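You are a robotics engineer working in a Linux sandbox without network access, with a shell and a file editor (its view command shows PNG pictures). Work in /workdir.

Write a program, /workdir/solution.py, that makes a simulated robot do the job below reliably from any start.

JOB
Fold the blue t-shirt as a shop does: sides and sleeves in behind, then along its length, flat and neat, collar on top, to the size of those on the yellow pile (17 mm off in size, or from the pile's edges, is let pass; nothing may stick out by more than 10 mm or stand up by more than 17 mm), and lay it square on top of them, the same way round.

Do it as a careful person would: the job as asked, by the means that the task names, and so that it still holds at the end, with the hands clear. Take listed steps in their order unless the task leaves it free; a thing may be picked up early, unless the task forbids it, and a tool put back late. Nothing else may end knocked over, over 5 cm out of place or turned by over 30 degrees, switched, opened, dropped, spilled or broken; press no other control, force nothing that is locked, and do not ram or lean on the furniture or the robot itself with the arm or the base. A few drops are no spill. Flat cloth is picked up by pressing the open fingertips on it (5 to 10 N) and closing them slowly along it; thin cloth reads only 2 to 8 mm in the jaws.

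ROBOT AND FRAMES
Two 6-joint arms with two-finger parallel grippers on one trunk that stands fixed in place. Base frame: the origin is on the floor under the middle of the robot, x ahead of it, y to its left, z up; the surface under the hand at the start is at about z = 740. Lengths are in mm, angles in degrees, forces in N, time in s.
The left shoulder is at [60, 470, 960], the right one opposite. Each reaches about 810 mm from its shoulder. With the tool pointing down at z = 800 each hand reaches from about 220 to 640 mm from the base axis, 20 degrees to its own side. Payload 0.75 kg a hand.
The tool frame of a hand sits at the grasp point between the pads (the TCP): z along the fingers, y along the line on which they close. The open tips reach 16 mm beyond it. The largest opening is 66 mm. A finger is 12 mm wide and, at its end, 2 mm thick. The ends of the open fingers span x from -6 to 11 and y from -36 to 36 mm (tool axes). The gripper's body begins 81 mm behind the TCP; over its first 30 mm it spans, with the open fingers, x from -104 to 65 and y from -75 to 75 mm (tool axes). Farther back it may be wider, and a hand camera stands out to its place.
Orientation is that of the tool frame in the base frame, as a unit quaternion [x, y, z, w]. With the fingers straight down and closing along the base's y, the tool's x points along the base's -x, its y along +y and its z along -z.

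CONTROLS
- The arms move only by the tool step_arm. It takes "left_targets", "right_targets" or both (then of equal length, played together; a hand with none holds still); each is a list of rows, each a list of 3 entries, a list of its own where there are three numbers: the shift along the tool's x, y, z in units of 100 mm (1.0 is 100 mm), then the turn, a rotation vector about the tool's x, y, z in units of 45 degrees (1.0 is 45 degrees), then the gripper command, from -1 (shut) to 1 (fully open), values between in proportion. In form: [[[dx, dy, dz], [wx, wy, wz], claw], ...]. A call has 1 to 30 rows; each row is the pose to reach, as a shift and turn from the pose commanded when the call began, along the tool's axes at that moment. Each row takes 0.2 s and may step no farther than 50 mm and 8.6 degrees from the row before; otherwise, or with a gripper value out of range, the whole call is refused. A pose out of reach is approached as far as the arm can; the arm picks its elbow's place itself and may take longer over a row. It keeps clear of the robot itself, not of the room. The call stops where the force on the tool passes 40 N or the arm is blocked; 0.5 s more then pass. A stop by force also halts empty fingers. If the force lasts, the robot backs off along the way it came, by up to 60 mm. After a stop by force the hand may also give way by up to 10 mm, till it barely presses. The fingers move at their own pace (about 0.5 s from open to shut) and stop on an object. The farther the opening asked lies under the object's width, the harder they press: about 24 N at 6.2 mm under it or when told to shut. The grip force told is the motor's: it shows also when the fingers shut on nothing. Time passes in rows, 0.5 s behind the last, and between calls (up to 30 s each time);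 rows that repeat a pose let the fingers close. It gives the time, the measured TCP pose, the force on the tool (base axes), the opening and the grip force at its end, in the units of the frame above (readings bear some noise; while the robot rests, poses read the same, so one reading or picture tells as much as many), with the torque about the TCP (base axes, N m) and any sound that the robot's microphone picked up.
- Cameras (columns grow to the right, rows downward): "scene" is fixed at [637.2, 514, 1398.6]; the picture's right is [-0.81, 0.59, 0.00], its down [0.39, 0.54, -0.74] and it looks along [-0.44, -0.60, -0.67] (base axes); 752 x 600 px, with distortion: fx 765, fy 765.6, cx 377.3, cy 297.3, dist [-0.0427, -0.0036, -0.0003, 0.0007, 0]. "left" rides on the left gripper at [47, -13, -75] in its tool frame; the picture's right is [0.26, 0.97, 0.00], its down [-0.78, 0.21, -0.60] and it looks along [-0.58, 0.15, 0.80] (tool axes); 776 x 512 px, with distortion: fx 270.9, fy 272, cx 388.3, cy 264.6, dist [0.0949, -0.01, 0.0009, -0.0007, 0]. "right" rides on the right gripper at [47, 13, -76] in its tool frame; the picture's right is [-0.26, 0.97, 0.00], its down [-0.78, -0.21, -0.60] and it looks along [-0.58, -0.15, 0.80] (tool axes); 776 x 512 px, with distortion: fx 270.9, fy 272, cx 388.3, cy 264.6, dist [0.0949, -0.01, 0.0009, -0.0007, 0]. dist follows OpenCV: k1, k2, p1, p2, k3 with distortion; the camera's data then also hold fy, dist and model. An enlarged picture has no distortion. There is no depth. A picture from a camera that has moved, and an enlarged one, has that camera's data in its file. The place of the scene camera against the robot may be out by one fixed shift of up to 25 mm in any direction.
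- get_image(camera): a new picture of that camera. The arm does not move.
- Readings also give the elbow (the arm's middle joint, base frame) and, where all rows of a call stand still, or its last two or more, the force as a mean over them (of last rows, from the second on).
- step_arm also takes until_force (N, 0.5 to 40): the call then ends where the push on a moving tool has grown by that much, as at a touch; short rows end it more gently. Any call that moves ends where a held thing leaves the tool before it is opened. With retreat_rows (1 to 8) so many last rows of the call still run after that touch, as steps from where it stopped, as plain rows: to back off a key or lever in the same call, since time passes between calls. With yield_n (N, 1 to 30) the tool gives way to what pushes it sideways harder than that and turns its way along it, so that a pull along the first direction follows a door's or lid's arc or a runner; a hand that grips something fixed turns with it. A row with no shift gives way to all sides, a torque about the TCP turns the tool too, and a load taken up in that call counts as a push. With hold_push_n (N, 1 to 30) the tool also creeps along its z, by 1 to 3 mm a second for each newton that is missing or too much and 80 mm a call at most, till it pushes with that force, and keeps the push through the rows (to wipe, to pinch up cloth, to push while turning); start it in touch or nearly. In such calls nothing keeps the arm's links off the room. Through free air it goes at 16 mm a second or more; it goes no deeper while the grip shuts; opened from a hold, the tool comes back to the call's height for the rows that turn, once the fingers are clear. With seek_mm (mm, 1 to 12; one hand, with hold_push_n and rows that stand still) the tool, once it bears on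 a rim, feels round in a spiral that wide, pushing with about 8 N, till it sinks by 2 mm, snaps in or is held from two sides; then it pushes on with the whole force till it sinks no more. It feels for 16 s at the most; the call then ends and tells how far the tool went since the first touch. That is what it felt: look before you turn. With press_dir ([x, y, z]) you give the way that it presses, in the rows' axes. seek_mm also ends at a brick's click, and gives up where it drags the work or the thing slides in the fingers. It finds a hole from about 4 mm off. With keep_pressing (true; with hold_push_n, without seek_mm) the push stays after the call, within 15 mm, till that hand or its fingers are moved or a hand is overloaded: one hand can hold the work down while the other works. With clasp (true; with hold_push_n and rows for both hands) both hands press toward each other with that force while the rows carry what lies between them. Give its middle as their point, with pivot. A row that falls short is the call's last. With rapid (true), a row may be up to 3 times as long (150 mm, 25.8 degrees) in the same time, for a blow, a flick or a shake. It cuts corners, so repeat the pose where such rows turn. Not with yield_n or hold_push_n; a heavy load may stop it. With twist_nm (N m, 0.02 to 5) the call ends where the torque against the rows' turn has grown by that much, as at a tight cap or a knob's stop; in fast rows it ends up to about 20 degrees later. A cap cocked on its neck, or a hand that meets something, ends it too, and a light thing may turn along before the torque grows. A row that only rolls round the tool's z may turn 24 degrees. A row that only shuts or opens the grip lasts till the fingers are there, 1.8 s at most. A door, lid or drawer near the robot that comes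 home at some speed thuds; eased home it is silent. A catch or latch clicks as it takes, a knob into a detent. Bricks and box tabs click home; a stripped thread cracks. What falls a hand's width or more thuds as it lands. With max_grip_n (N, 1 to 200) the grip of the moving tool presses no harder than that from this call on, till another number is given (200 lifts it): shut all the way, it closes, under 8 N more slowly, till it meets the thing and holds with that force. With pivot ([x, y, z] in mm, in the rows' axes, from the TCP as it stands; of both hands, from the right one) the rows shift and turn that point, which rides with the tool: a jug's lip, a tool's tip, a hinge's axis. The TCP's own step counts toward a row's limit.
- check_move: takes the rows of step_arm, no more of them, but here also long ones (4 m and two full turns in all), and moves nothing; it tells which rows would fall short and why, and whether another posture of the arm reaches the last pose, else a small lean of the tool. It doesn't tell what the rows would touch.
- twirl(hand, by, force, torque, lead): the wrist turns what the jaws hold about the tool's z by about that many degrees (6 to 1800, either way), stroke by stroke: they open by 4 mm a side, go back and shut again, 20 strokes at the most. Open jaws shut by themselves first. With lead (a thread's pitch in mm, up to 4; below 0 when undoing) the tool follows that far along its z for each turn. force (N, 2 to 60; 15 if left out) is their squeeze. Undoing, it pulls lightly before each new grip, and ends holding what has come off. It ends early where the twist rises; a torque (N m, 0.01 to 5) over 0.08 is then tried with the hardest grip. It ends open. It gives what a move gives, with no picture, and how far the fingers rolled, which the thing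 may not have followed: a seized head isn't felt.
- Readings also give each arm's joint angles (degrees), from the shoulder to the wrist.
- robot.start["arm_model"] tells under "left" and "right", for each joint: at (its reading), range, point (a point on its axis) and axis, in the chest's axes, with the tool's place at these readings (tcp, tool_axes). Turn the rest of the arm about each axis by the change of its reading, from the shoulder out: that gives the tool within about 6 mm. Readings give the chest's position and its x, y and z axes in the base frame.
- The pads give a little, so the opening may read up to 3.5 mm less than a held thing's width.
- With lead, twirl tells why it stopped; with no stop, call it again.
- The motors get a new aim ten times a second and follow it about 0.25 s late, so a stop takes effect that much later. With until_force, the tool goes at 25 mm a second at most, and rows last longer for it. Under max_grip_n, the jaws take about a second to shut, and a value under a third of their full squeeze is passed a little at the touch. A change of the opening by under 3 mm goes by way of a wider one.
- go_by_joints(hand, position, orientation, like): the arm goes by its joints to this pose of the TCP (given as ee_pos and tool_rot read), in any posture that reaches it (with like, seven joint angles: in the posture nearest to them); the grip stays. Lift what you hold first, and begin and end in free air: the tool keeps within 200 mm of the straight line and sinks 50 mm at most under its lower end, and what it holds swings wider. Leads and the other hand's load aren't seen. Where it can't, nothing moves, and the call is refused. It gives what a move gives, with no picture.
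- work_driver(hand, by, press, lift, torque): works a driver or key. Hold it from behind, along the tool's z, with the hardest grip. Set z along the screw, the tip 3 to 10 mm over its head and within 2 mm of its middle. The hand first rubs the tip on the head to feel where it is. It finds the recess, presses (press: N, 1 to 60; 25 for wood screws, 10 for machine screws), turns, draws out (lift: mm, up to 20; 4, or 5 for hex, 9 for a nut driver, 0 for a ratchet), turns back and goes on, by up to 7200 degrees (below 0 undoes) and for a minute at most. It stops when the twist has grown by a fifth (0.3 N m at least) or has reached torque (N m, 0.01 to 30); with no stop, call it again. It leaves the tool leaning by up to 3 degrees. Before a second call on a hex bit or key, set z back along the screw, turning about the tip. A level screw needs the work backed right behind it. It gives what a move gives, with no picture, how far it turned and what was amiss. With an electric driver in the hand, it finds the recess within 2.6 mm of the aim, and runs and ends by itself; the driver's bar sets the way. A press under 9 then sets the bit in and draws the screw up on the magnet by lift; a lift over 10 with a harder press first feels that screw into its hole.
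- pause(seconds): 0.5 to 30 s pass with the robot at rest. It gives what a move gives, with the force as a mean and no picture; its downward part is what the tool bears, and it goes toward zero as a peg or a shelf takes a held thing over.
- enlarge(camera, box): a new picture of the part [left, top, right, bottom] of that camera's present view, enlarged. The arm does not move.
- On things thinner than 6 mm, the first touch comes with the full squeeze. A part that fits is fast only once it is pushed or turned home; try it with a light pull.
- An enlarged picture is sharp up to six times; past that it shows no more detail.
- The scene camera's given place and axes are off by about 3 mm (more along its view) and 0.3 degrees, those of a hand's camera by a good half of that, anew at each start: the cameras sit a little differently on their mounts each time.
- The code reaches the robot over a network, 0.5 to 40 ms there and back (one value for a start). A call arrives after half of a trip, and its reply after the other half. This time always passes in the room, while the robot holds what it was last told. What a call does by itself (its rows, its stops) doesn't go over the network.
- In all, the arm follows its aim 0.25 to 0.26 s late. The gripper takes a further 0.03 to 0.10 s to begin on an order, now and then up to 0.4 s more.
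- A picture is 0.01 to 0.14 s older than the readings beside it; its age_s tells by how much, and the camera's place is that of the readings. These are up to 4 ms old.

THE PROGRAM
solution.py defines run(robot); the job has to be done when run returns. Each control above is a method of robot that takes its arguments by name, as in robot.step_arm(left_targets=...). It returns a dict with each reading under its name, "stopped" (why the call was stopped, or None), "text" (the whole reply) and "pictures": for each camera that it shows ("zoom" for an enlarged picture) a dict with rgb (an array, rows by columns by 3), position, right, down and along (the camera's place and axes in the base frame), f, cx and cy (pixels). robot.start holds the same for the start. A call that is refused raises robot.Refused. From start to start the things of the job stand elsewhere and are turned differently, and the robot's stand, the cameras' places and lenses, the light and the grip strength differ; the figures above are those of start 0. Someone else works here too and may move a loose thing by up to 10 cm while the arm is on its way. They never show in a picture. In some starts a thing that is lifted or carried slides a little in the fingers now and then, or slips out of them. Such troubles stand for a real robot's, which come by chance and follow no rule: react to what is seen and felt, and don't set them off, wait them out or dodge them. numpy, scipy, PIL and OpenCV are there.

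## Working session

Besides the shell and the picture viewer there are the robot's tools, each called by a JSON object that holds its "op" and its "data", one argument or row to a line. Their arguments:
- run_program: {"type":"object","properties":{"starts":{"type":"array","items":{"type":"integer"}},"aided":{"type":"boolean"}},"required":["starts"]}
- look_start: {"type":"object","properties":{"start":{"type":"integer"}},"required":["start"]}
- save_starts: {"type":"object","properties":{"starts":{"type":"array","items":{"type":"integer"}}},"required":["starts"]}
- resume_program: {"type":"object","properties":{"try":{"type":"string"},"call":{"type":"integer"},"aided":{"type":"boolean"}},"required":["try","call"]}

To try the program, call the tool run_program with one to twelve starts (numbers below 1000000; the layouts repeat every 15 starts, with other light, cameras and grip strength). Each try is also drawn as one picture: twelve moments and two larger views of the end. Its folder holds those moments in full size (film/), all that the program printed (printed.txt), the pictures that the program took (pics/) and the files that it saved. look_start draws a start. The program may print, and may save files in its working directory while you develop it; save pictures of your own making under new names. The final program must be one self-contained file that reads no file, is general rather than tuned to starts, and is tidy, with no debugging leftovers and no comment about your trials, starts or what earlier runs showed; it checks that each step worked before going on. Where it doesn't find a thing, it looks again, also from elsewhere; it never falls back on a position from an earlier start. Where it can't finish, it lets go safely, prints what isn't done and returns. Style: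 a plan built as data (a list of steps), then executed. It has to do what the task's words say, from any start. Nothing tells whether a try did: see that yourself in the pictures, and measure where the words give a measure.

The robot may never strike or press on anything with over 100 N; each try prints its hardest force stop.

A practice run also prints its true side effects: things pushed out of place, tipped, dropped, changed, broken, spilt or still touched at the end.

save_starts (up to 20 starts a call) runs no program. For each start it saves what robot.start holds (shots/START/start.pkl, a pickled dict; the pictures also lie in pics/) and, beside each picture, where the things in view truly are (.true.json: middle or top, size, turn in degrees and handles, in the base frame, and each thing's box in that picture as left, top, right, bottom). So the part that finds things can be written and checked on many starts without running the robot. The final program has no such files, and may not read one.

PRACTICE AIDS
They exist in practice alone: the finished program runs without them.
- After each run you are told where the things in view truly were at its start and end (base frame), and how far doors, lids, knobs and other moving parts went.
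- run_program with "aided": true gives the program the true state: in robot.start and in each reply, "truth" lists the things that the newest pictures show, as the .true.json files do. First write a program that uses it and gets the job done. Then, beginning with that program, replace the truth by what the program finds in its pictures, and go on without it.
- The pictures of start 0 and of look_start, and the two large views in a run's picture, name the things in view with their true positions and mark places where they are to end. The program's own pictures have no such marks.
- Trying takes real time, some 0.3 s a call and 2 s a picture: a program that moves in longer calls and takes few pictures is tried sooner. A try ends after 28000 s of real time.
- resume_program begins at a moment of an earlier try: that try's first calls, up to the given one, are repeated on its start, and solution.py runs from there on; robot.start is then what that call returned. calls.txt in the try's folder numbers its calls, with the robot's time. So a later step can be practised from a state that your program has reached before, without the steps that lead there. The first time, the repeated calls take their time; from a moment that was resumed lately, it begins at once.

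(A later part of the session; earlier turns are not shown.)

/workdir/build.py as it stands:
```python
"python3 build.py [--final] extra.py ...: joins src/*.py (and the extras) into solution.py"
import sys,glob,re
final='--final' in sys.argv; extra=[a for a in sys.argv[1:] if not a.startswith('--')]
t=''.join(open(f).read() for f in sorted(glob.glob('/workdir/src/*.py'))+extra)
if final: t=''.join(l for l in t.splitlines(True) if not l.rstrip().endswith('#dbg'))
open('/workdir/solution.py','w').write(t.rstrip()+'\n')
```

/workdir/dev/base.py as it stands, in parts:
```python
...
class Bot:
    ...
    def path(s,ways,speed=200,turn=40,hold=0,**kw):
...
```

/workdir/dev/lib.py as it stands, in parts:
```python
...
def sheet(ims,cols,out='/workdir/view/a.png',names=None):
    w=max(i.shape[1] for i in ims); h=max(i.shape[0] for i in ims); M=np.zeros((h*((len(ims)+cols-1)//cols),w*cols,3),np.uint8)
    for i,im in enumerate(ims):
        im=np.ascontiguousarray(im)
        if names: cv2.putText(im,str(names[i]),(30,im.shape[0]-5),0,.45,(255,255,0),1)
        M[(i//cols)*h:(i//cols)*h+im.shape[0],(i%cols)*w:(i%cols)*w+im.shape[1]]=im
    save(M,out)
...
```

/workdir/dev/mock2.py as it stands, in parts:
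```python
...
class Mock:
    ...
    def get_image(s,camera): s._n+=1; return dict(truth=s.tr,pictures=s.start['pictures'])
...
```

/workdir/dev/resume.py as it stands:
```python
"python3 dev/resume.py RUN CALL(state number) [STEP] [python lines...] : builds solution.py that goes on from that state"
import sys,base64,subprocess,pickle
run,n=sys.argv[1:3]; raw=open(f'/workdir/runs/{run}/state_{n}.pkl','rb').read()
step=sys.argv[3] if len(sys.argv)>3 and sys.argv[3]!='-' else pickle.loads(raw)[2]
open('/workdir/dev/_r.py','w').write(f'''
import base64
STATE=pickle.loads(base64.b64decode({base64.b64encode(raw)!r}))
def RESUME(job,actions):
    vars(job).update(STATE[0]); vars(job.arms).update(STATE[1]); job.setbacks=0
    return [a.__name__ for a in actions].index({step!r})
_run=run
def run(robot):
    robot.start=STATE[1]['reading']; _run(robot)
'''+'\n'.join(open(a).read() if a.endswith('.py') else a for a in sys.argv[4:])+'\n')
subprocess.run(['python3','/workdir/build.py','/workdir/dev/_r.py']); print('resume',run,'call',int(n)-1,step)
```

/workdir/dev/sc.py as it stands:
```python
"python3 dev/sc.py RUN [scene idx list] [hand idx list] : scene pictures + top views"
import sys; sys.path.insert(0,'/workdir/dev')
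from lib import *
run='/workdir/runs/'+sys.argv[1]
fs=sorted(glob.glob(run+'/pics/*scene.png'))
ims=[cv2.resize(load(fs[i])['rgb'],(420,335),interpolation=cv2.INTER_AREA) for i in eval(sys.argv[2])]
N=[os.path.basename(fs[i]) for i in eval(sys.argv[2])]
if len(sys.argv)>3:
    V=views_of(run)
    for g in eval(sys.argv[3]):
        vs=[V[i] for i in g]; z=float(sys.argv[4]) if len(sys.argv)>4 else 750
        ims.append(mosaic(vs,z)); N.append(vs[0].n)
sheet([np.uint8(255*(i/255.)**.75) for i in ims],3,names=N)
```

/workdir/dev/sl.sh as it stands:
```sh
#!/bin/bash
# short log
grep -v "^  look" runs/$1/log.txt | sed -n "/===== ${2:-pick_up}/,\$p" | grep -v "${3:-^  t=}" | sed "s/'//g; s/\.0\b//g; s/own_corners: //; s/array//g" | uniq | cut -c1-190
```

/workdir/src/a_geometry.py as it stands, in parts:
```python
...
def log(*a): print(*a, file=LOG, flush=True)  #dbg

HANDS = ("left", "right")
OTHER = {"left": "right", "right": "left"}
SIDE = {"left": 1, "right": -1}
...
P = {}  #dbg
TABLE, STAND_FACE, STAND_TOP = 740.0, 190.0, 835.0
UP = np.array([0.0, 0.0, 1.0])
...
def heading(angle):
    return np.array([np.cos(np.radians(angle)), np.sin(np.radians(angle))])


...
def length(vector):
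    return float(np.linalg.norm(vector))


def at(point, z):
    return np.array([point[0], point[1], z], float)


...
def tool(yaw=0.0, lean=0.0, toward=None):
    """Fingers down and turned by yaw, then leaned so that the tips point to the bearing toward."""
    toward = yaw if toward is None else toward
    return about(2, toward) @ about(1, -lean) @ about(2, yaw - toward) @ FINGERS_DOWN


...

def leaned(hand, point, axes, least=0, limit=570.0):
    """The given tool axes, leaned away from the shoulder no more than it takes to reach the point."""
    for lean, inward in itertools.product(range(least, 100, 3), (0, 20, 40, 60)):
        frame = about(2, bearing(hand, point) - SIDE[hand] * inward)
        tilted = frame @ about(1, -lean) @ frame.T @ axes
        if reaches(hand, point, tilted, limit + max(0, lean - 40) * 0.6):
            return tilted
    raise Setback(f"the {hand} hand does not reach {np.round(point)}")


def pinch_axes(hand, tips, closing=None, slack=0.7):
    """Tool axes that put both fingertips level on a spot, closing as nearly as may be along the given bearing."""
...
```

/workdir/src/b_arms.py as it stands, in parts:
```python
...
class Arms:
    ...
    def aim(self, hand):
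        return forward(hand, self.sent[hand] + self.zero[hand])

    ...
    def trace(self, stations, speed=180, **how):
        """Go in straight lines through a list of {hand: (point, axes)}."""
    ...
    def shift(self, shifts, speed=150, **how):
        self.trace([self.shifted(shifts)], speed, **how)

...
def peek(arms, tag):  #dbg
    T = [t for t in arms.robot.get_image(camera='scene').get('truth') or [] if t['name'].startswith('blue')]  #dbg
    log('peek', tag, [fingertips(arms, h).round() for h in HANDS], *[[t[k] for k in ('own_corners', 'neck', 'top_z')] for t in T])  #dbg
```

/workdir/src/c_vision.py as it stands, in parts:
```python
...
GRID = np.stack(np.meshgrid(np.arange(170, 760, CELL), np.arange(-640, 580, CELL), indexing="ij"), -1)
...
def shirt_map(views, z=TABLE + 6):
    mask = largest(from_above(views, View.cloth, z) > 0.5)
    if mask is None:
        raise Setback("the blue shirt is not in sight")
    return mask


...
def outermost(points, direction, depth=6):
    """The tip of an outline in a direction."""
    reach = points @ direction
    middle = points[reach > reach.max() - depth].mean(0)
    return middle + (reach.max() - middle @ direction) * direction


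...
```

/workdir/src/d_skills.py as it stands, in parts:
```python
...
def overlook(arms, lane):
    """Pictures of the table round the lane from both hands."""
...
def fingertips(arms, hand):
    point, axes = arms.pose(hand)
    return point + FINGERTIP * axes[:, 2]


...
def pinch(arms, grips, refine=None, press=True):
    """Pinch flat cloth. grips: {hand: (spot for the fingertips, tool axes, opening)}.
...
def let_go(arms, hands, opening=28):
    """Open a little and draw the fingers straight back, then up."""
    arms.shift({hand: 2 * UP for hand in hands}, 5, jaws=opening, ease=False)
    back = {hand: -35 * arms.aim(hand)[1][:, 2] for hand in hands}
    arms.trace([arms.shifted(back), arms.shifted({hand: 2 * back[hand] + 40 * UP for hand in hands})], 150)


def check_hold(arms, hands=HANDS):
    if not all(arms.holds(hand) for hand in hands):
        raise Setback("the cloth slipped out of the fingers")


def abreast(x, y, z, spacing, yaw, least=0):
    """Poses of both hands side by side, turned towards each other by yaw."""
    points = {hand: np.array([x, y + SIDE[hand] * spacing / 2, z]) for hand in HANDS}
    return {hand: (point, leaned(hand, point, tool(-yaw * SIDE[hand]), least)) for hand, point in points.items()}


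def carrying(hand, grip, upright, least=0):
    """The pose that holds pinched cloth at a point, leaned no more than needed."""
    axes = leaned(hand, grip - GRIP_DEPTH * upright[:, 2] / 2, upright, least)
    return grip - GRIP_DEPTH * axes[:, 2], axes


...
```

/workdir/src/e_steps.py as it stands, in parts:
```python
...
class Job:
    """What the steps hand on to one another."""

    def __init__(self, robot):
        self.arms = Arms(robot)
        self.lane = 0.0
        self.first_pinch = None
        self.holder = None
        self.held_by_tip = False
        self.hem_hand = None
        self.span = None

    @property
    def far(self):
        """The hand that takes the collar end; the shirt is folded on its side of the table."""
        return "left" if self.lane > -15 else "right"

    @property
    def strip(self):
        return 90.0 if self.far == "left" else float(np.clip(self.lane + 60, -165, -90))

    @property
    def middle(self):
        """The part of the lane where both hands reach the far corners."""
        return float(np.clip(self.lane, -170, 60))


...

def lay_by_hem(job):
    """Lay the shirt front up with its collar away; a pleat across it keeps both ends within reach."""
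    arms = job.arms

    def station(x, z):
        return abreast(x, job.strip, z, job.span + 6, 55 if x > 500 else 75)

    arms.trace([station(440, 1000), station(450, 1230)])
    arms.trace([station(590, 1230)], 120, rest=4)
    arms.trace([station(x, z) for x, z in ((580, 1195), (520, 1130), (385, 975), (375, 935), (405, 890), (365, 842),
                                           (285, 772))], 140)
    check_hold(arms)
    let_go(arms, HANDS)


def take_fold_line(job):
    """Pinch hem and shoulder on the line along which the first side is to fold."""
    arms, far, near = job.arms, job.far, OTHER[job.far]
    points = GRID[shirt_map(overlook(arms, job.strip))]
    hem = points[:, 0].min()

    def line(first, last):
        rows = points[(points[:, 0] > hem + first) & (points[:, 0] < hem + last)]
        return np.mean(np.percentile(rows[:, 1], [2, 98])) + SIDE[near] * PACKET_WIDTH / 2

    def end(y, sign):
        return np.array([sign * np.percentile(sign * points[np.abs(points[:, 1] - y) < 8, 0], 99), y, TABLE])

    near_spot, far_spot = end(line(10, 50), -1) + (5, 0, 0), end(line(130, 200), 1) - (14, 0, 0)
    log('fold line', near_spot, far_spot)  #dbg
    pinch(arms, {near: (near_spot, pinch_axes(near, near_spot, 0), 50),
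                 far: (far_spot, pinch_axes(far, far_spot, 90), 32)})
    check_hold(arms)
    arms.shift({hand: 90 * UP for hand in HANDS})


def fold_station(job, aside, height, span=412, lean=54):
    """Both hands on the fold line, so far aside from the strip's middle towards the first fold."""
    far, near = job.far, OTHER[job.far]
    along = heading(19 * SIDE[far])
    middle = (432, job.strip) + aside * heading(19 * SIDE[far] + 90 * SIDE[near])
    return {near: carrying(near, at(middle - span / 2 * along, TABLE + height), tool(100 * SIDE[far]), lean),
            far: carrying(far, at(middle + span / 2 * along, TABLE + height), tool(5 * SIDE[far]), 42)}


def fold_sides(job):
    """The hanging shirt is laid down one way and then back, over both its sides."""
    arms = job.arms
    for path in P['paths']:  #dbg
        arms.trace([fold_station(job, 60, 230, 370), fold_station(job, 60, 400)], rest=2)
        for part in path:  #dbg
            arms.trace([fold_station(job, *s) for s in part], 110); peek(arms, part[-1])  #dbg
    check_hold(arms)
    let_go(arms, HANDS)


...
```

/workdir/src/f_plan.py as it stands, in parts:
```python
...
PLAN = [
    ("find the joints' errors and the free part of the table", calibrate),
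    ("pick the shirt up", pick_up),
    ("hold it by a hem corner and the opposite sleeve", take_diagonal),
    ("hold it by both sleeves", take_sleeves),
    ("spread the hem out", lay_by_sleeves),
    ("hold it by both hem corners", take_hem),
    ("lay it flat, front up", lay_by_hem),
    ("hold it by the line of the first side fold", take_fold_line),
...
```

View /workdir/view/a.png

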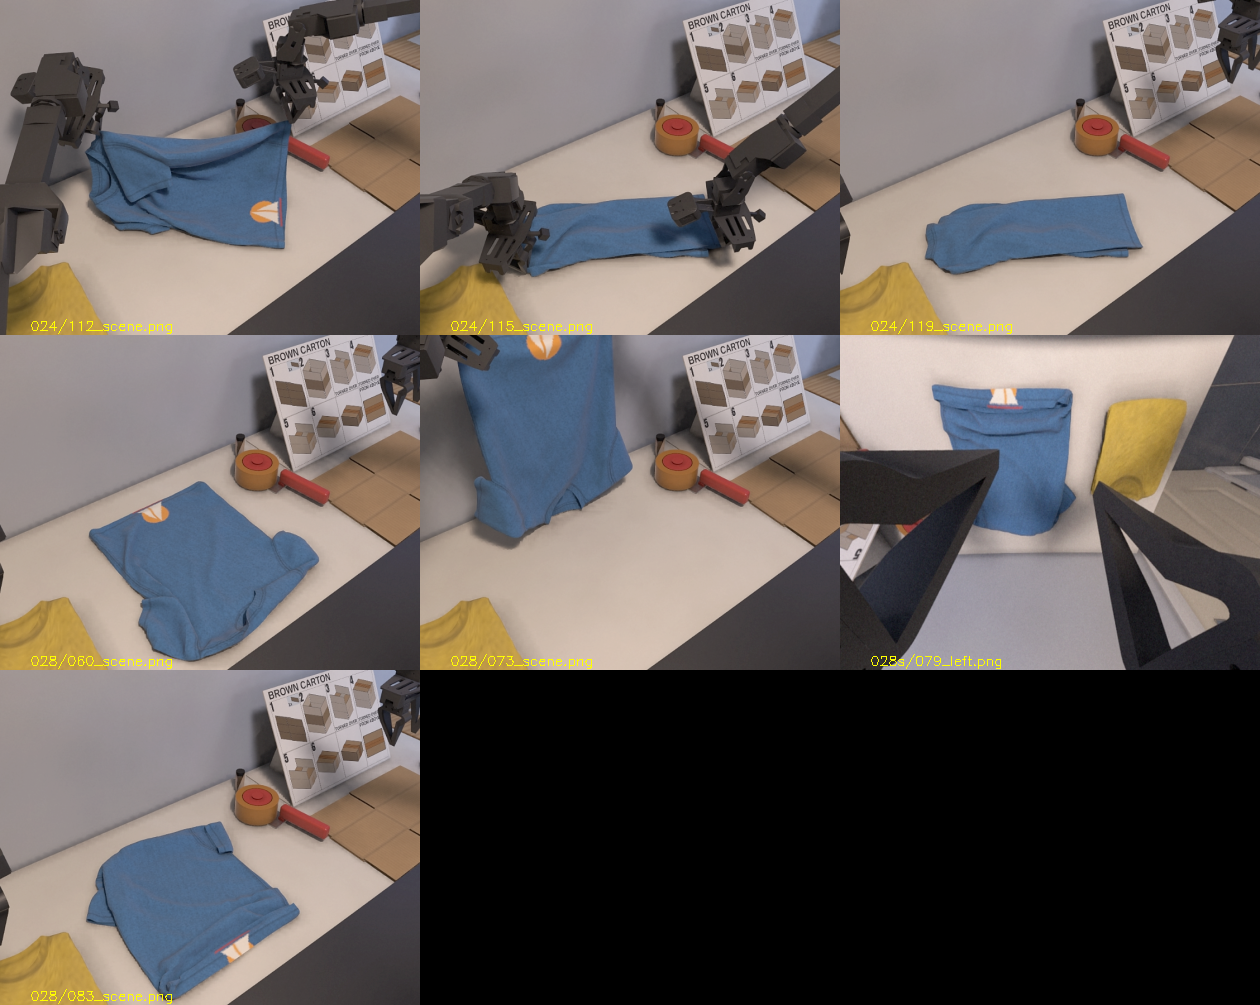

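```bash
cd /workdir; cat > /tmp/a.py <<'E'
import sys; sys.path.insert(0,'/workdir/dev')
from lib import *
fs=['/workdir/runs/027_start7/pics/'+f for f in '132_scene.png 134_scene.png 141_scene.png 149_scene.png 148_left.png 151_left.png'.split()]
sheet([np.uint8(255*(cv2.resize(np.array(Image.open(f).convert('RGB')),(420,335),interpolation=cv2.INTER_AREA)/255.)**.75) for f in fs],3,names=[f[14:17]+f[-14:] for f in fs])
E
python3 /tmp/a.py; grep -i "truth\|corners" runs/024_start7/printed.txt runs/024_start7/log.txt runs/027_start7/log.txt runs/027_start7/printed.txt 2>/dev/null| cut -c1-220 | tail -12
```

```text
runs/024_start7/log.txt:   look scene call 28 {'own_corners': [[308.0, -140.0, 742.0], [307.0, -159.0, 742.0], [514.0, 115.0, 750.0], [490.0, 116.0, 741.0]], 'neck': [529.0, 192.0, 754.0], 'lies_open': 0.43, 'top_z': 783
runs/024_start7/log.txt:   look scene call 32 {'own_corners': [[308.0, -140.0, 742.0], [310.0, -160.0, 742.0], [516.0, 114.0, 750.0], [491.0, 116.0, 741.0]], 'neck': [534.0, 190.0, 753.0], 'lies_open': 0.43, 'top_z': 782
runs/027_start7/log.txt:   look left call 5 {'own_corners': [[313.0, -140.0, 742.0], [316.0, -160.0, 742.0], [516.0, 113.0, 750.0], [491.0, 116.0, 741.0]], 'neck': [535.0, 189.0, 753.0], 'lies_open': 0.42, 'top_z': 782.0
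runs/027_start7/log.txt:   look right call 6 {'own_corners': [[313.0, -140.0, 742.0], [316.0, -160.0, 742.0], [516.0, 113.0, 750.0], [491.0, 116.0, 741.0]], 'neck': [535.0, 189.0, 753.0], 'lies_open': 0.42, 'top_z': 782.
runs/027_start7/log.txt:   look left call 8 {'own_corners': [[334.0, -138.0, 742.0], [339.0, -158.0, 742.0], [516.0, 114.0, 750.0], [491.0, 116.0, 741.0]], 'neck': [535.0, 190.0, 753.0], 'lies_open': 0.42, 'top_z': 782.0
runs/027_start7/log.txt:   look right call 9 {'own_corners': [[334.0, -138.0, 742.0], [339.0, -158.0, 742.0], [516.0, 114.0, 750.0], [491.0, 116.0, 741.0]], 'neck': [535.0, 190.0, 753.0], 'lies_open': 0.42, 'top_z': 782.
runs/027_start7/log.txt:   look scene call 11 {'own_corners': [[509.0, -70.0, 748.0], [411.0, -23.0, 775.0], [475.0, 15.0, 830.0], [461.0, -30.0, 741.0]], 'neck': [473.0, 49.0, 766.0], 'lies_open': 0.16, 'top_z': 980.0}
runs/027_start7/log.txt:   look scene call 13 {'own_corners': [[539.0, 143.0, 806.0], [507.0, 249.0, 833.0], [559.0, 206.0, 907.0], [534.0, 198.0, 809.0]], 'neck': [582.0, 203.0, 842.0], 'lies_open': 0.13, 'top_z': 1044.
runs/027_start7/log.txt:   look scene call 20 {'own_corners': [[477.0, 179.0, 742.0], [478.0, 272.0, 783.0], [477.0, 267.0, 806.0], [490.0, 234.0, 741.0]], 'neck': [521.0, 269.0, 759.0], 'lies_open': 0.2, 'top_z': 924.0}
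runs/027_start7/log.txt:   look left call 26 {'own_corners': [[478.0, 179.0, 742.0], [478.0, 272.0, 783.0], [473.0, 264.0, 807.0], [490.0, 234.0, 741.0]], 'neck': [517.0, 265.0, 759.0], 'lies_open': 0.26, 'top_z': 852.0}
runs/027_start7/log.txt:   look scene call 27 {'own_corners': [[478.0, 179.0, 742.0], [478.0, 272.0, 783.0], [473.0, 264.0, 807.0], [490.0, 234.0, 741.0]], 'neck': [517.0, 265.0, 759.0], 'lies_open': 0.26, 'top_z': 852.0
runs/027_start7/log.txt:   look left call 29 {'own_corners': [[478.0, 179.0, 742.0], [478.0, 272.0, 783.0], [473.0, 264.0, 807.0], [490.0, 234.0, 741.0]], 'neck': [517.0, 265.0, 759.0], 'lies_open': 0.26, 'top_z': 852.0}
```

View /workdir/view/a.png

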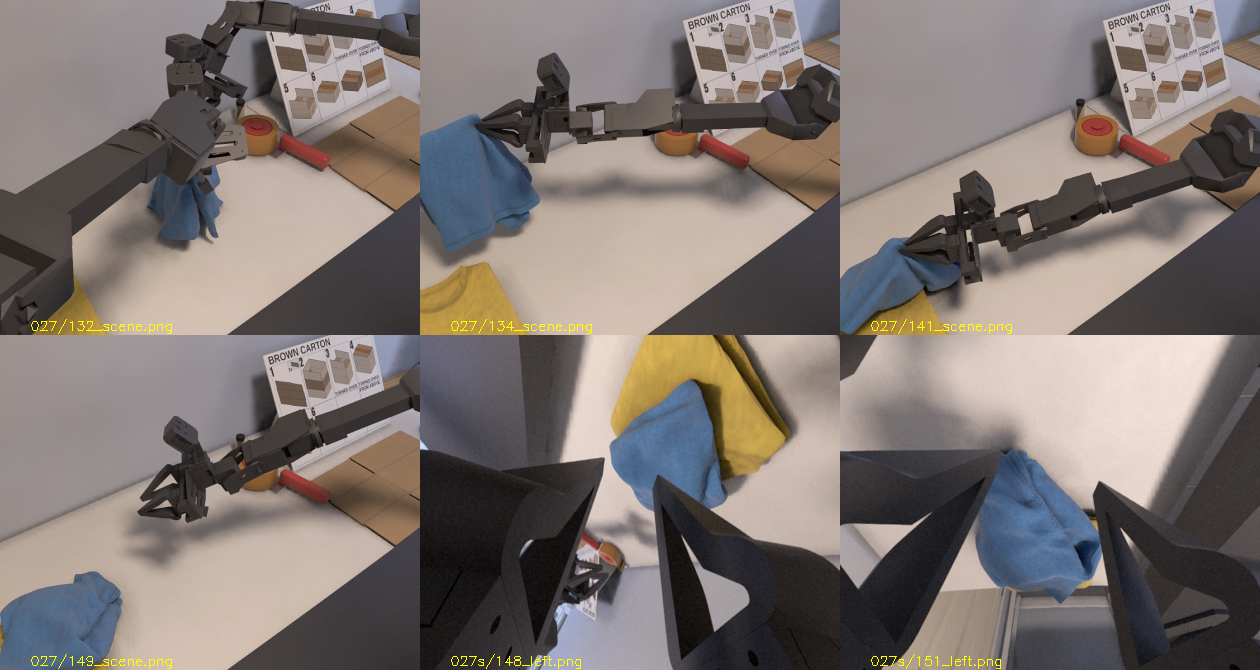

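```bash
cd /workdir; for r in runs/00[4-9]* runs/01* runs/02[0-3]*; do echo $(basename $r) $(ls $r/pics | grep -c scene.png) $(awk '/^def run/,0' $r/solution.py | grep -o "#.*" | head -3 | cut -c1-70| tr '\n' ' '); done 2>/dev/null | awk '$2>2' | tail -22; grep -l -i "flap\|fold" dev/exp*.py
```

```text
004_start7 8
005_start1 11
005_start12 11
005_start14 11
006_start0 9 # spin the hanging shirt until the other hem corner faces the free han
006_start1 9 # spin the hanging shirt until the other hem corner faces the free han
006_start14 9 # spin the hanging shirt until the other hem corner faces the free han
006_start6 9 # spin the hanging shirt until the other hem corner faces the free han
007_start0 9
007_start1 3
007_start14 9
007_start7 9
010_start7 4
012_start7 4
014_start7 5
015_start7 5
016_start7 3
018_start7 3
019_start7 3
020_start7 3
021_start7 5
022_start7 3
dev/exp10.py
dev/exp13.py
```

```bash
cd /workdir; for r in runs/0[12]*; do for e in 10 13; do python3 - "$r" $e <<'E'
import sys
s=open(sys.argv[1]+'/solution.py').read(); e=open(f'dev/exp{sys.argv[2]}.py').read()
if e[-200:] in s: print(sys.argv[1:])
E
done; done; cut -c1-220 dev/exp13.py | tail -16; cat > /tmp/a.py <<'E'
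import sys; sys.path.insert(0,'/workdir/dev')
from lib import *
fs=sum([sorted(glob.glob('/workdir/runs/%s_start7/pics/*scene.png'%r))[-3:] for r in ('020','021','022')],[])
sheet([np.uint8(255*(cv2.resize(np.array(Image.open(f).convert('RGB')),(420,335),interpolation=cv2.INTER_AREA)/255.)**.75) for f in fs],3,names=[f[14:17]+f[-14:] for f in fs])
E
python3 /tmp/a.py
```

```text
['runs/015_start7', '10']
['runs/021_start7', '13']
def run(robot):
    b=Bot(robot); hi=((.3,.3),(.8,.65),(1.02,.45),(1,0))
    flap2(b,{'left':((562,198),70,(560,-35),0)}); park1(b,'left'); b.look('scene')
    flap2(b,{'left':((262,147),90,(262,40),0)},hi,tip_=False); park1(b,'left'); b.look('scene')
    flap2(b,{'right':((594,-242),-67,(580,25),0)}); park1(b,'right'); b.look('scene')
    flap2(b,{'right':((262,-163),-90,(262,-55),0)},hi,tip_=False); park1(b,'right'); b.look('scene')
```

View /workdir/view/a.png

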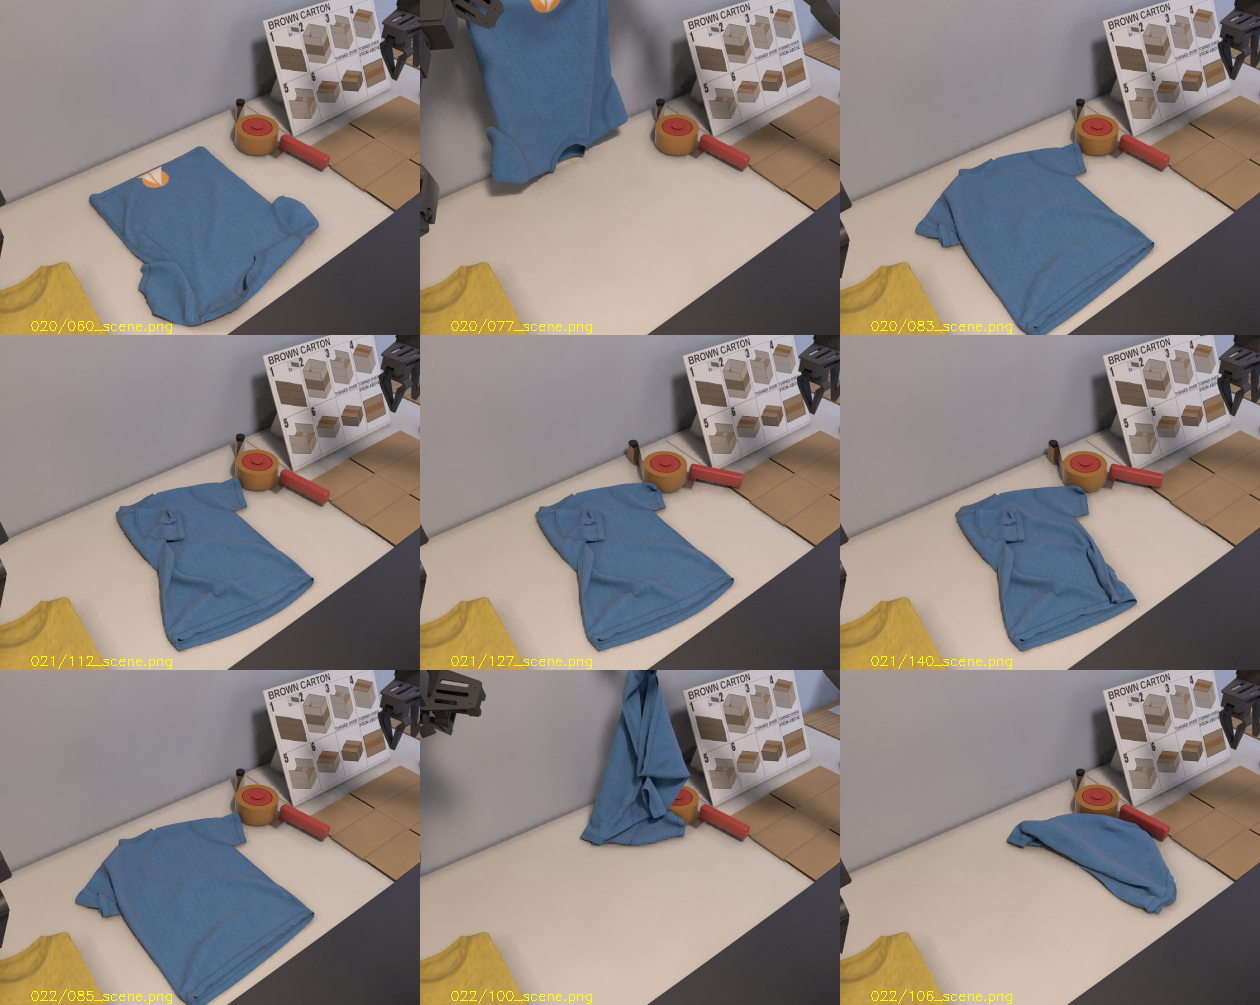

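```bash
cd /workdir; python3 - <<'E'
p='/workdir/src/e_steps.py'; t=open(p).read()
i=t.index('def take_fold_line'); t=t[:i]+'''def take_fold_line(job):
    """Pinch hem and shoulder on the line along which the first side is to fold."""
    arms, far, near = job.arms, job.far, OTHER[job.far]
    points = GRID[shirt_map(overlook(arms, job.strip))]
    hem = points[:, 0].min()

    def centre(first, last):
        rows = points[(points[:, 0] > hem + first) & (points[:, 0] < hem + last)]
        return np.mean(np.percentile(rows[:, 1], [2, 98]))

    def end(y, sign):
        return np.array([sign * np.percentile(sign * points[np.abs(points[:, 1] - y) < 8, 0], 99), y, TABLE])

    near_spot = end(centre(10, 50) + SIDE[near] * P.get('gn', 72), -1) + (5, 0, 0)
    far_spot = end(centre(110, 170) + SIDE[near] * P.get('gf', 95), 1) - (14, 0, 0)
    log('fold line', near_spot, far_spot)  #dbg
    pinch(arms, {near: (near_spot, pinch_axes(near, near_spot, 0), 50),
                 far: (far_spot, pinch_axes(far, far_spot, 90), 32)})
    check_hold(arms)
    arms.shift({hand: 90 * UP for hand in HANDS})


def fold_station(job, aside, height, span=405, lean=30, twist=0):
    """Both hands on the fold line, so far aside from the strip's middle towards the first fold.

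    The hem's end makes a smaller fold than the shoulders'.
    """
    far, near = job.far, OTHER[job.far]
    along, across = heading(19 * SIDE[far]), heading(19 * SIDE[far] + 90 * SIDE[near])
    taper = P.get('taper', 0.12)
    drop = taper * min(height, 200)
    return {near: carrying(near, at((432, job.strip) + aside * (1 - taper) * across - span / 2 * along, TABLE + height - drop + 14 * (height < 100)),
                           tool((109 + twist) * SIDE[far]), lean),
            far: carrying(far, at((432, job.strip) + aside * (1 + taper / 2) * across + span / 2 * along, TABLE + height + drop / 2),
                          tool(5 * SIDE[far]), 42)}


def fold_sides(job):
    """The hanging shirt is laid down one way and then back, over both its sides."""
    arms = job.arms
    for how, path in P['paths']:  #dbg
        arms.trace([fold_station(job, 60, 230, 370), fold_station(job, 60, 400, **how)], rest=2)
        for part in path:  #dbg
            arms.trace([fold_station(job, *s[:2], **dict(how, **(s[2] if len(s) > 2 else {}))) for s in part], 110); peek(arms, how)  #dbg
    check_hold(arms)
    let_go(arms, HANDS)


def take_middle(job):
    arms = job.arms
    views = overlook(arms, job.strip)
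    arms.robot.get_image(camera='scene')  #dbg
'''
t=t.replace("abreast(x, job.strip, z, job.span + 6","abreast(x, job.strip - 15 * SIDE[job.far], z, job.span + 6").replace("(285, 772))], 140)","(285, 790))], 140)").replace("(365, 842)","(365, 850)")
open(p,'w').write(t)
p='/workdir/src/a_geometry.py'; t=open(p).read()
t=t.replace("def leaned(hand, point, axes, least=0, limit=570.0):","def leaned(hand, point, axes, least=0, limit=570.0, sideways=(0, 20, 40, 60)):").replace("itertools.product(range(least, 100, 3), (0, 20, 40, 60))","itertools.product(range(least, 100, 3), sideways)")
open(p,'w').write(t)
p='/workdir/src/d_skills.py'; t=open(p).read()
t=t.replace("upright, least)\n","upright, least, sideways=[0])\n")
open(p,'w').write(t)
E
cat > dev/p.py <<'E'
PATH=[[(60,360),(-20,150),(-105,215)],[(20,95),(55,65,dict(lean=30)),(91,40,dict(lean=15,span=385))]]
P['paths']=[(h,PATH) for h in (dict(span=370,lean=36),dict(twist=-50,lean=36),dict(twist=90,lean=20,span=395),dict(twist=50,lean=36,span=395))]
E
cat > /tmp/a.py <<'E'
import sys; sys.path.insert(0,'/workdir/dev')
from lib import *
exec(open('/workdir/dev/p.py').read())
class J: pass
j=J(); j.far='left'; j.strip=90
for how,path in P['paths']:
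    for s in [(60,400)]+sum(path,[]):
        try: o=fold_station(j,*s[:2],**dict(how, **(s[2] if len(s) > 2 else {})))
        except Setback as e: print(how,s,e)
E
python3 /tmp/a.py; python3 dev/resume.py 034_start7 104 - dev/p.py
```

```text
resume 034_start7 call 103 lay_by_hem
```

{"op": "resume_program", "data": {
  "try": "034_start7",
  "call": 103,
  "aided": true
}}

```text
start 7: the program ran to its end; ended at 277 s after 47 calls; force stops 0; side effects: none; picture: runs/037_start7/film.png
truly, at the start (base frame, mm): blue t-shirt middle [423.0, 50.0, 768.0], its own corners (two of the hem, then the upper outer ends) [[493.0, 16.0, 742.0], [396.0, 16.0, 741.0], [459.0, 129.0, 741.0], [460.0, 83.0, 777.0]], the middle of its top edge [447.0, 87.0, 769.0], 22% lying open; folded yellow t-shirt middle [399.0, 338.0, 771.0], turned -90.0 degrees; folded yellow t-shirt middle [409.0, 341.0, 750.0], turned -93.0 degrees; red tape gun middle [539.0, -306.0, 769.0], turned 10.0 degrees
truly, at the end (base frame, mm): blue t-shirt middle [447.0, 73.0, 747.0], its own corners (two of the hem, then the upper outer ends) [[315.0, -113.0, 742.0], [214.0, 40.0, 742.0], [550.0, 45.0, 742.0], [563.0, 130.0, 745.0]], the middle of its top edge [619.0, 175.0, 746.0], 57% lying open; folded yellow t-shirt middle [399.0, 338.0, 771.0], turned -90.0 degrees; light switch rocker middle [734.0, 270.0, 1193.0], turned to 7.0 degrees (shut -7.0, open 7.0); folded yellow t-shirt middle [409.0, 341.0, 750.0], turned -93.0 degrees
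truly, parts that move: brown carton left top flap turns from 90 (shut) to 0 (open) degrees: 0 at the start, 0 to 0 on the way, 0 at the end; brown carton left wall turns from 90 (shut) to 0 (open) degrees: 2 at the start, 2 to 2 on the way, 2 at the end; brown carton front top flap turns from 90 (shut) to 0 (open) degrees: 0 at the start, 0 to 0 on the way, 0 at the end; brown carton left bottom flap turns from 90 (shut) to 0 (open) degrees: 0 at the start, 0 to 0 on the way, 0 at the end; brown carton front bottom flap turns from 90 (shut) to 0 (open) degrees: 0 at the start, 0 to 0 on the way, 0 at the end; light switch rocker turns from -7 (shut) to 7 (open) degrees: 7 at the start, 7 to 7 on the way, 7 at the end
```

```bash
cd /workdir; R=$(ls runs | tail -1); dev/sl.sh $R take_fold_line | grep -v "^left_\|^right_\|joints allow\|^chest" | sed 's/\. *\]/]/g; s/\.,/,/g; s/  */ /g'; python3 dev/sc.py $R "range(len(fs)-1)" "[range(-4,0)]"
```

```text
===== take_fold_line call 6 t 198.1
 truth {[[269, -60, 760], [278, 226, 770], [549, 282, 743], [566, -45, 762]], neck: [602, 122, 742], lies_open: 0.7, top_z: 796}
fold line [272.6 16. 740] [582. -3. 740]
pinch miss {right: ([-0.2, 0.8, 4.7]), left: ([3.3, 0.7, 7.1])}
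===== fold_sides call 19 t 218.6
peek {span: 370, lean: 36} [([569, 248, 943]), ([236, 111, 914])] [[[260, 53, 869], [203, 73, 743], [525, 131, 741], [534, 208, 834]], [599, 245, 834], 948]
peek {span: 370, lean: 36} [([634, 57, 762]), ([279, -53, 780])] [[[303, -120, 753], [202, 66, 742], [528, 123, 741], [559, 120, 751]], [614, 165, 742], 800]
peek {twist: -50, lean: 36} [([580, 246, 942]), ([229, 105, 916])] [[[241, 58, 874], [196, 82, 742], [537, 73, 749], [541, 210, 832]], [591, 275, 832], 947]
peek {twist: -50, lean: 36} [([636, 58, 761]), ([277, -53, 778])] [[[282, -105, 742], [198, 68, 742], [541, 67, 741], [564, 124, 744]], [617, 168, 747], 800]
peek {twist: 90, lean: 20, span: 395} [([578, 247, 942]), ([234, 107, 916])] [[[260, 53, 913], [212, 52, 742], [542, 41, 745], [538, 210, 833]], [600, 252, 831], 947]
peek {twist: 90, lean: 20, span: 395} [([634, 58, 761]), ([278, -54, 779])] [[[301, -108, 776], [207, 32, 742], [546, 39, 741], [559, 123, 745]], [606, 165, 745], 801]
peek {twist: 50, lean: 36, span: 395} [([580, 250, 943]), ([227, 108, 916])] [[[263, 52, 887], [215, 56, 742], [547, 51, 746], [541, 218, 832]], [595, 266, 830], 948]
peek {twist: 50, lean: 36, span: 395} [([638, 61, 762]), ([276, -53, 778])] [[[313, -112, 764], [210, 43, 742], [550, 45, 741], [564, 130, 745]], [620, 171, 747], 800]
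===== take_middle call 41 t 271.2
 truth {[[315, -113, 742], [214, 40, 742], [550, 45, 742], [563, 130, 745]], neck: [619, 175, 746], lies_open: 0.57, top_z: 767}
===== end call 48
```

View /workdir/view/a.png

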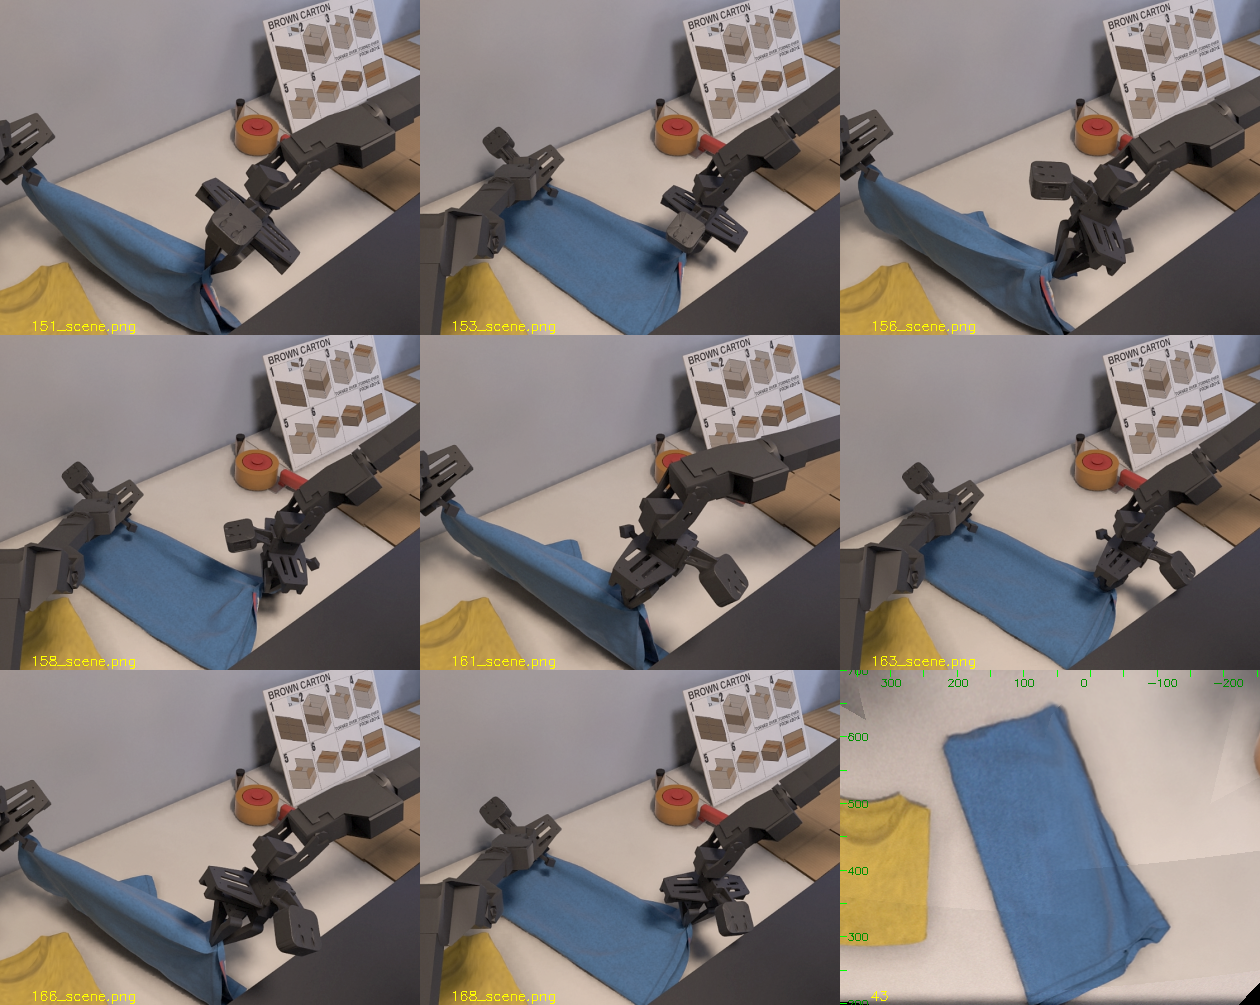

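```bash
cd /workdir; cat > dev/p.py <<'E'
def take_middle(job):
    arms=job.arms; th=20; u,v=heading(th),heading(th+90)
    M=np.array([420.,62]); 
    spots={'left':at(M+(94-6)*v,TABLE),'right':at(M-(94-8)*v,TABLE)}
    ax={h:pinch_axes(h,spots[h],th+90,0.3) for h in HANDS}
    ax={'left':tool(th,25,-60),'right':tool(th,30,75)}
    pinch(arms,{h:(spots[h],ax[h],46) for h in HANDS}); peek(arms,'pinched')
    w=length(fingertips(arms,'left')-fingertips(arms,'right'))/2+8
    def st(x,h,t=0,y=70):
        return {hd:carrying(hd,at(np.array([x,y])+SIDE[hd]*w*heading(t+90),TABLE+h+18),tool(t),30) for hd in HANDS}
    arms.trace([st(430,80,20,62),st(490,200,5)],100,rest=2); peek(arms,'apex')
    arms.trace([st(490,260,0)],100,rest=2); peek(arms,'hang')
    arms.trace([st(490,225),st(440,175),st(390,125)],90); peek(arms,'half')
    arms.trace([st(310,55),st(280,30)],90); peek(arms,'down')
    let_go(arms,HANDS)
    overlook(arms,70); peek(arms,'end')
PLAN[-1]=('x',take_middle)
E
python3 dev/resume.py 037_start7 41 - dev/p.py; tail -9 runs/037_start7/calls.txt | head -3
```

```text
resume 037_start7 call 40 take_middle
142 269.5 s step_arm
143 271.2 s step_arm
144 275.7 s step_arm
```

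```bash
cd /workdir; python3 - <<'E'
p='dev/resume.py'; t=open(p).read()
t=t.replace("print('resume',run,'call',int(n)-1,step)","tm=pickle.loads(raw)[1]['reading']['time']; print('resume',run,'call',[l.split()[0] for l in open(f'/workdir/runs/{run}/calls.txt') if l.split()[0].isdigit() and abs(float(l.split()[1])-tm)<.11],step)")
open(p,'w').write(t)
E
cat > dev/last.sh <<'E'
#!/bin/bash
# last.sh STEP scene-idx hand-idx [z]
cd /workdir; R=${R:-$(ls runs | tail -1)}; echo $R
dev/sl.sh $R $1 | grep -v "^left_\|^right_\|joints allow\|^chest" | sed 's/\. *\]/]/g; s/\.,/,/g; s/  */ /g; s/(\[/[/g; s/\])/]/g; s/, /,/g'
[ -n "$2" ] && python3 dev/sc.py $R "$2" "$3" $4
E
chmod +x dev/last.sh; python3 dev/resume.py 037_start7 41 - dev/p.py
```

```text
resume 037_start7 call ['143'] take_middle
```

{"op": "resume_program", "data": {
  "try": "037_start7",
  "call": 143,
  "aided": true
}}

```text
start 7: the program ran to its end; ended at 306 s after 23 calls; force stops 0; side effects: none; picture: runs/038_start7/film.png
truly, at the start (base frame, mm): blue t-shirt middle [423.0, 50.0, 768.0], its own corners (two of the hem, then the upper outer ends) [[493.0, 16.0, 742.0], [396.0, 16.0, 741.0], [459.0, 129.0, 741.0], [460.0, 83.0, 777.0]], the middle of its top edge [447.0, 87.0, 769.0], 22% lying open; folded yellow t-shirt middle [399.0, 338.0, 771.0], turned -90.0 degrees; folded yellow t-shirt middle [409.0, 341.0, 750.0], turned -93.0 degrees; red tape gun middle [539.0, -306.0, 769.0], turned 10.0 degrees
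truly, at the end (base frame, mm): blue t-shirt middle [358.0, 73.0, 752.0], its own corners (two of the hem, then the upper outer ends) [[348.0, -81.0, 742.0], [387.0, 169.0, 741.0], [407.0, 128.0, 742.0], [400.0, -26.0, 741.0]], the middle of its top edge [504.0, 103.0, 742.0], 46% lying open; folded yellow t-shirt middle [399.0, 338.0, 771.0], turned -90.0 degrees; light switch rocker middle [734.0, 270.0, 1193.0], turned to 7.0 degrees (shut -7.0, open 7.0)
truly, parts that move: brown carton left top flap turns from 90 (shut) to 0 (open) degrees: 0 at the start, 0 to 0 on the way, 0 at the end; brown carton left wall turns from 90 (shut) to 0 (open) degrees: 2 at the start, 2 to 2 on the way, 2 at the end; brown carton front top flap turns from 90 (shut) to 0 (open) degrees: 0 at the start, 0 to 0 on the way, 0 at the end; brown carton left bottom flap turns from 90 (shut) to 0 (open) degrees: 0 at the start, 0 to 0 on the way, 0 at the end; brown carton front bottom flap turns from 90 (shut) to 0 (open) degrees: 0 at the start, 0 to 0 on the way, 0 at the end; light switch rocker turns from -7 (shut) to 7 (open) degrees: 7 at the start, 7 to 7 on the way, 7 at the end
```

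```bash
cd /workdir; dev/last.sh take_middle "range(1,len(fs))" "[range(-4,0)]" 760
```

```text
038_start7
===== take_middle call 1 t 271.2
pinch miss {left: [-0.2,2.3,8.5],right: [-1.2,-2.3,13.9]}
peek pinched [[391,145,744],[452,-20,748]] [[[320,-114,742],[219,36,742],[550,45,742],[563,130,746]],[619,174,746],769]
peek apex [[476,163,941],[491,-21,932]] [[[435,-80,807],[417,171,754],[451,134,756],[460,-22,751]],[564,129,742],953]
peek hang [[486,160,991],[488,-23,985]] [[[424,-79,860],[428,172,804],[464,127,806],[453,-28,803]],[539,123,780],1004]
peek half [[390,164,869],[389,-25,863]] [[[368,-76,741],[401,168,742],[424,128,743],[430,-29,741]],[541,119,746],882]
peek down [[282,164,784],[280,-24,783]] [[[350,-80,742],[387,169,741],[407,128,742],[400,-26,741]],[503,103,742],797]
 truth {[[348,-81,742],[387,169,741],[407,128,742],[400,-26,741]],neck: [504,103,742],lies_open: 0.46,top_z: 793}
peek end [[ 295,238,1158],[ 297,-123,1153]] [[[348,-81,742],[387,169,741],[407,128,742],[400,-26,741]],[504,103,742],793]
===== end call 24
```

View /workdir/view/a.png

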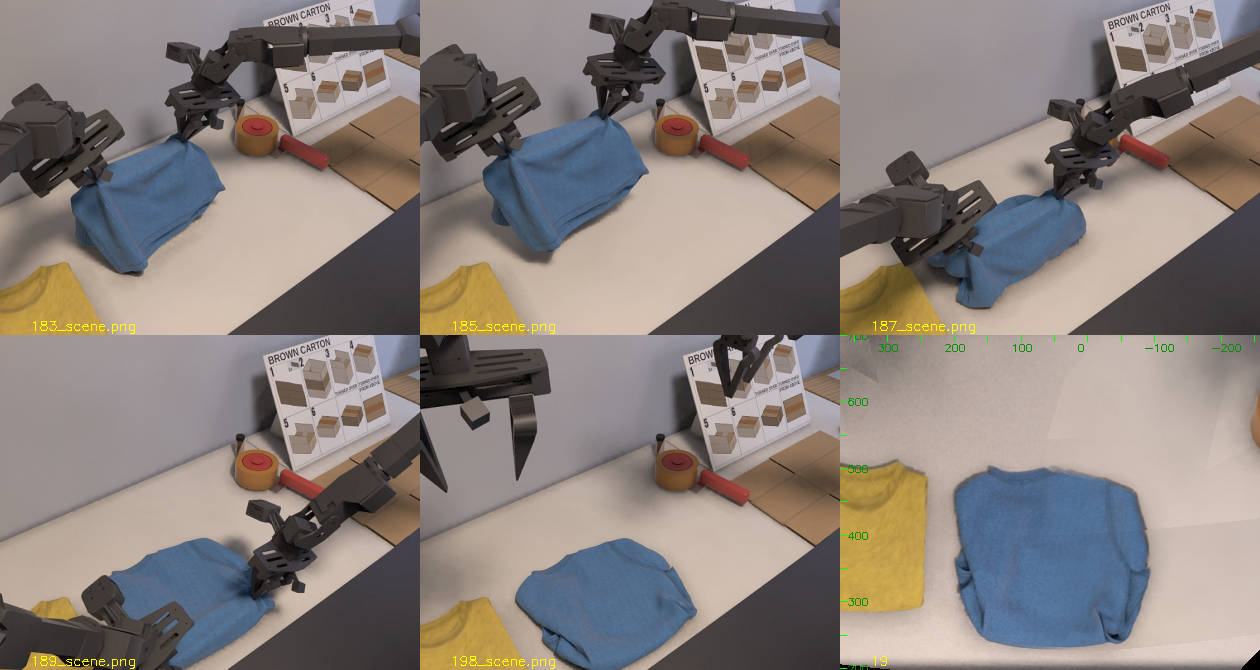

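```bash
cd /workdir; cp src/e_steps.py dev/e_steps_slay.py; python3 - <<'E'
p='/workdir/src/e_steps.py'; t=open(p).read()
i=t.index('def lay_by_hem'); t=t[:i]+'''def lay_by_hem(job):
    """Draw the shirt flat, front down, with its collar near; a pleat across it keeps the hem within reach."""
    arms = job.arms

    def station(x, height):
        return abreast(x, job.centre, TABLE + 32 + height, job.span + 10, 60)

    arms.trace([station(440, 250), station(330, 460), station(255, 460)], rest=4)
    arms.trace([station(x, height) for x, height in P.get('lay', ((270, 430), (430, 360), (570, 215)))], 140)
    peek(arms, 'drag')  #dbg
    arms.trace([station(x, height) for x, height in ((570, 165), (525, 115), (555, 65), (615, 10))], 120)
    check_hold(arms)
    let_go(arms, HANDS)


def fold_sleeve(job, hand):
    arms = job.arms
    points = GRID[shirt_map(overlook(arms, job.centre))]
    top = points[:, 0].min()
    if hand == "left":
        job.line = np.mean(np.percentile(points[points[:, 0] < top + 25, 1], [2, 98]))
    upper = points[points[:, 0] < top + 200]
    tip = outermost(upper, heading(68 * SIDE[hand]), 10)
    outward = 65 * SIDE[hand]
    spot = at(tip - 6 * heading(outward), TABLE)
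    log('sleeve', hand, top, job.line, tip)  #dbg
    pinch(arms, {hand: (spot, pinch_axes(hand, spot, outward), 44)})
    check_hold(arms, [hand])
    axes = arms.aim(hand)[1]
    fold = job.line + SIDE[hand] * 95
    reach = abs(spot[1] - fold)
    path = [(0.85, 0.35), (0.3, 0.75), (-0.3, 0.65), (-0.8, 0.3), (-0.95, 0.14)]
    arms.trace([{hand: carrying(hand, np.array([spot[0], fold + SIDE[hand] * reach * a, TABLE + 18 + reach * b]), axes)}
                for a, b in path], 120)
    peek(arms, 'sleeve')  #dbg
    let_go(arms, [hand])


def fold_left_sleeve(job):
    return fold_sleeve(job, "left")


def fold_right_sleeve(job):
    return fold_sleeve(job, "right")


def fold_hem(job):
    """Bring the hem's corners in over the back, then over to the collar."""
    arms = job.arms
    points = GRID[shirt_map(overlook(arms, job.centre))]
    top = points[:, 0].min()
    line = np.mean(np.percentile(points[points[:, 0] < top + 70, 1], [2, 98]))
    points = points[points[:, 0] > points[:, 0].max() - 90]
    outward = {hand: 45 * SIDE[hand] for hand in HANDS}
    spots = {hand: at(outermost(points, heading(outward[hand])) - 6 * heading(outward[hand]), TABLE) for hand in HANDS}
    log('hem', top, line, spots)  #dbg
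    pinch(arms, {hand: (spots[hand], pinch_axes(hand, spots[hand], outward[hand]), 34) for hand in HANDS})
    check_hold(arms)

    def station(x, aside, height, lean=45, yaw=45):
        return {hand: carrying(hand, np.array([top + x, line + SIDE[hand] * aside, TABLE + 18 + height]),
                               tool(-yaw * SIDE[hand]), lean) for hand in HANDS}

    for part in P['hem']:  #dbg
        arms.trace([station(*s) for s in part], 100); peek(arms, part[-1])  #dbg
    let_go(arms, HANDS)


def take_packet(job):
    arms = job.arms
    views = overlook(arms, job.centre)
    peek(arms, 'end')  #dbg
'''
i=t.index('    @property\n    def far'); j=t.index('    @property\n    def middle')
t=t[:i]+'''    @property
    def centre(self):
        return float(np.clip(self.lane - 35, -140, 0))

'''+t[j:]
open(p,'w').write(t)
p='/workdir/src/f_plan.py'; t=open(p).read()
i=t.index('    ("lay it flat'); j=t.index(']\nMOST')
t=t[:i]+'''    ("lay it flat, front down", lay_by_hem),
    ("fold the left side and sleeve in", fold_left_sleeve),
    ("fold the right side and sleeve in", fold_right_sleeve),
    ("fold it along its length", fold_hem),
    ("hold the packet by its collar end", take_packet),
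'''+t[j:]
open(p,'w').write(t)
E
cat > dev/p.py <<'E'
P['hem']=[[(320,140,60,30),(330,80,110,42),(330,32,110)],[(280,32,170),(210,32,200)],[(110,32,130),(10,32,35)]]
E
python3 dev/resume.py 034_start7 104 - dev/p.py
```

```text
resume 034_start7 call ['103'] lay_by_hem
```

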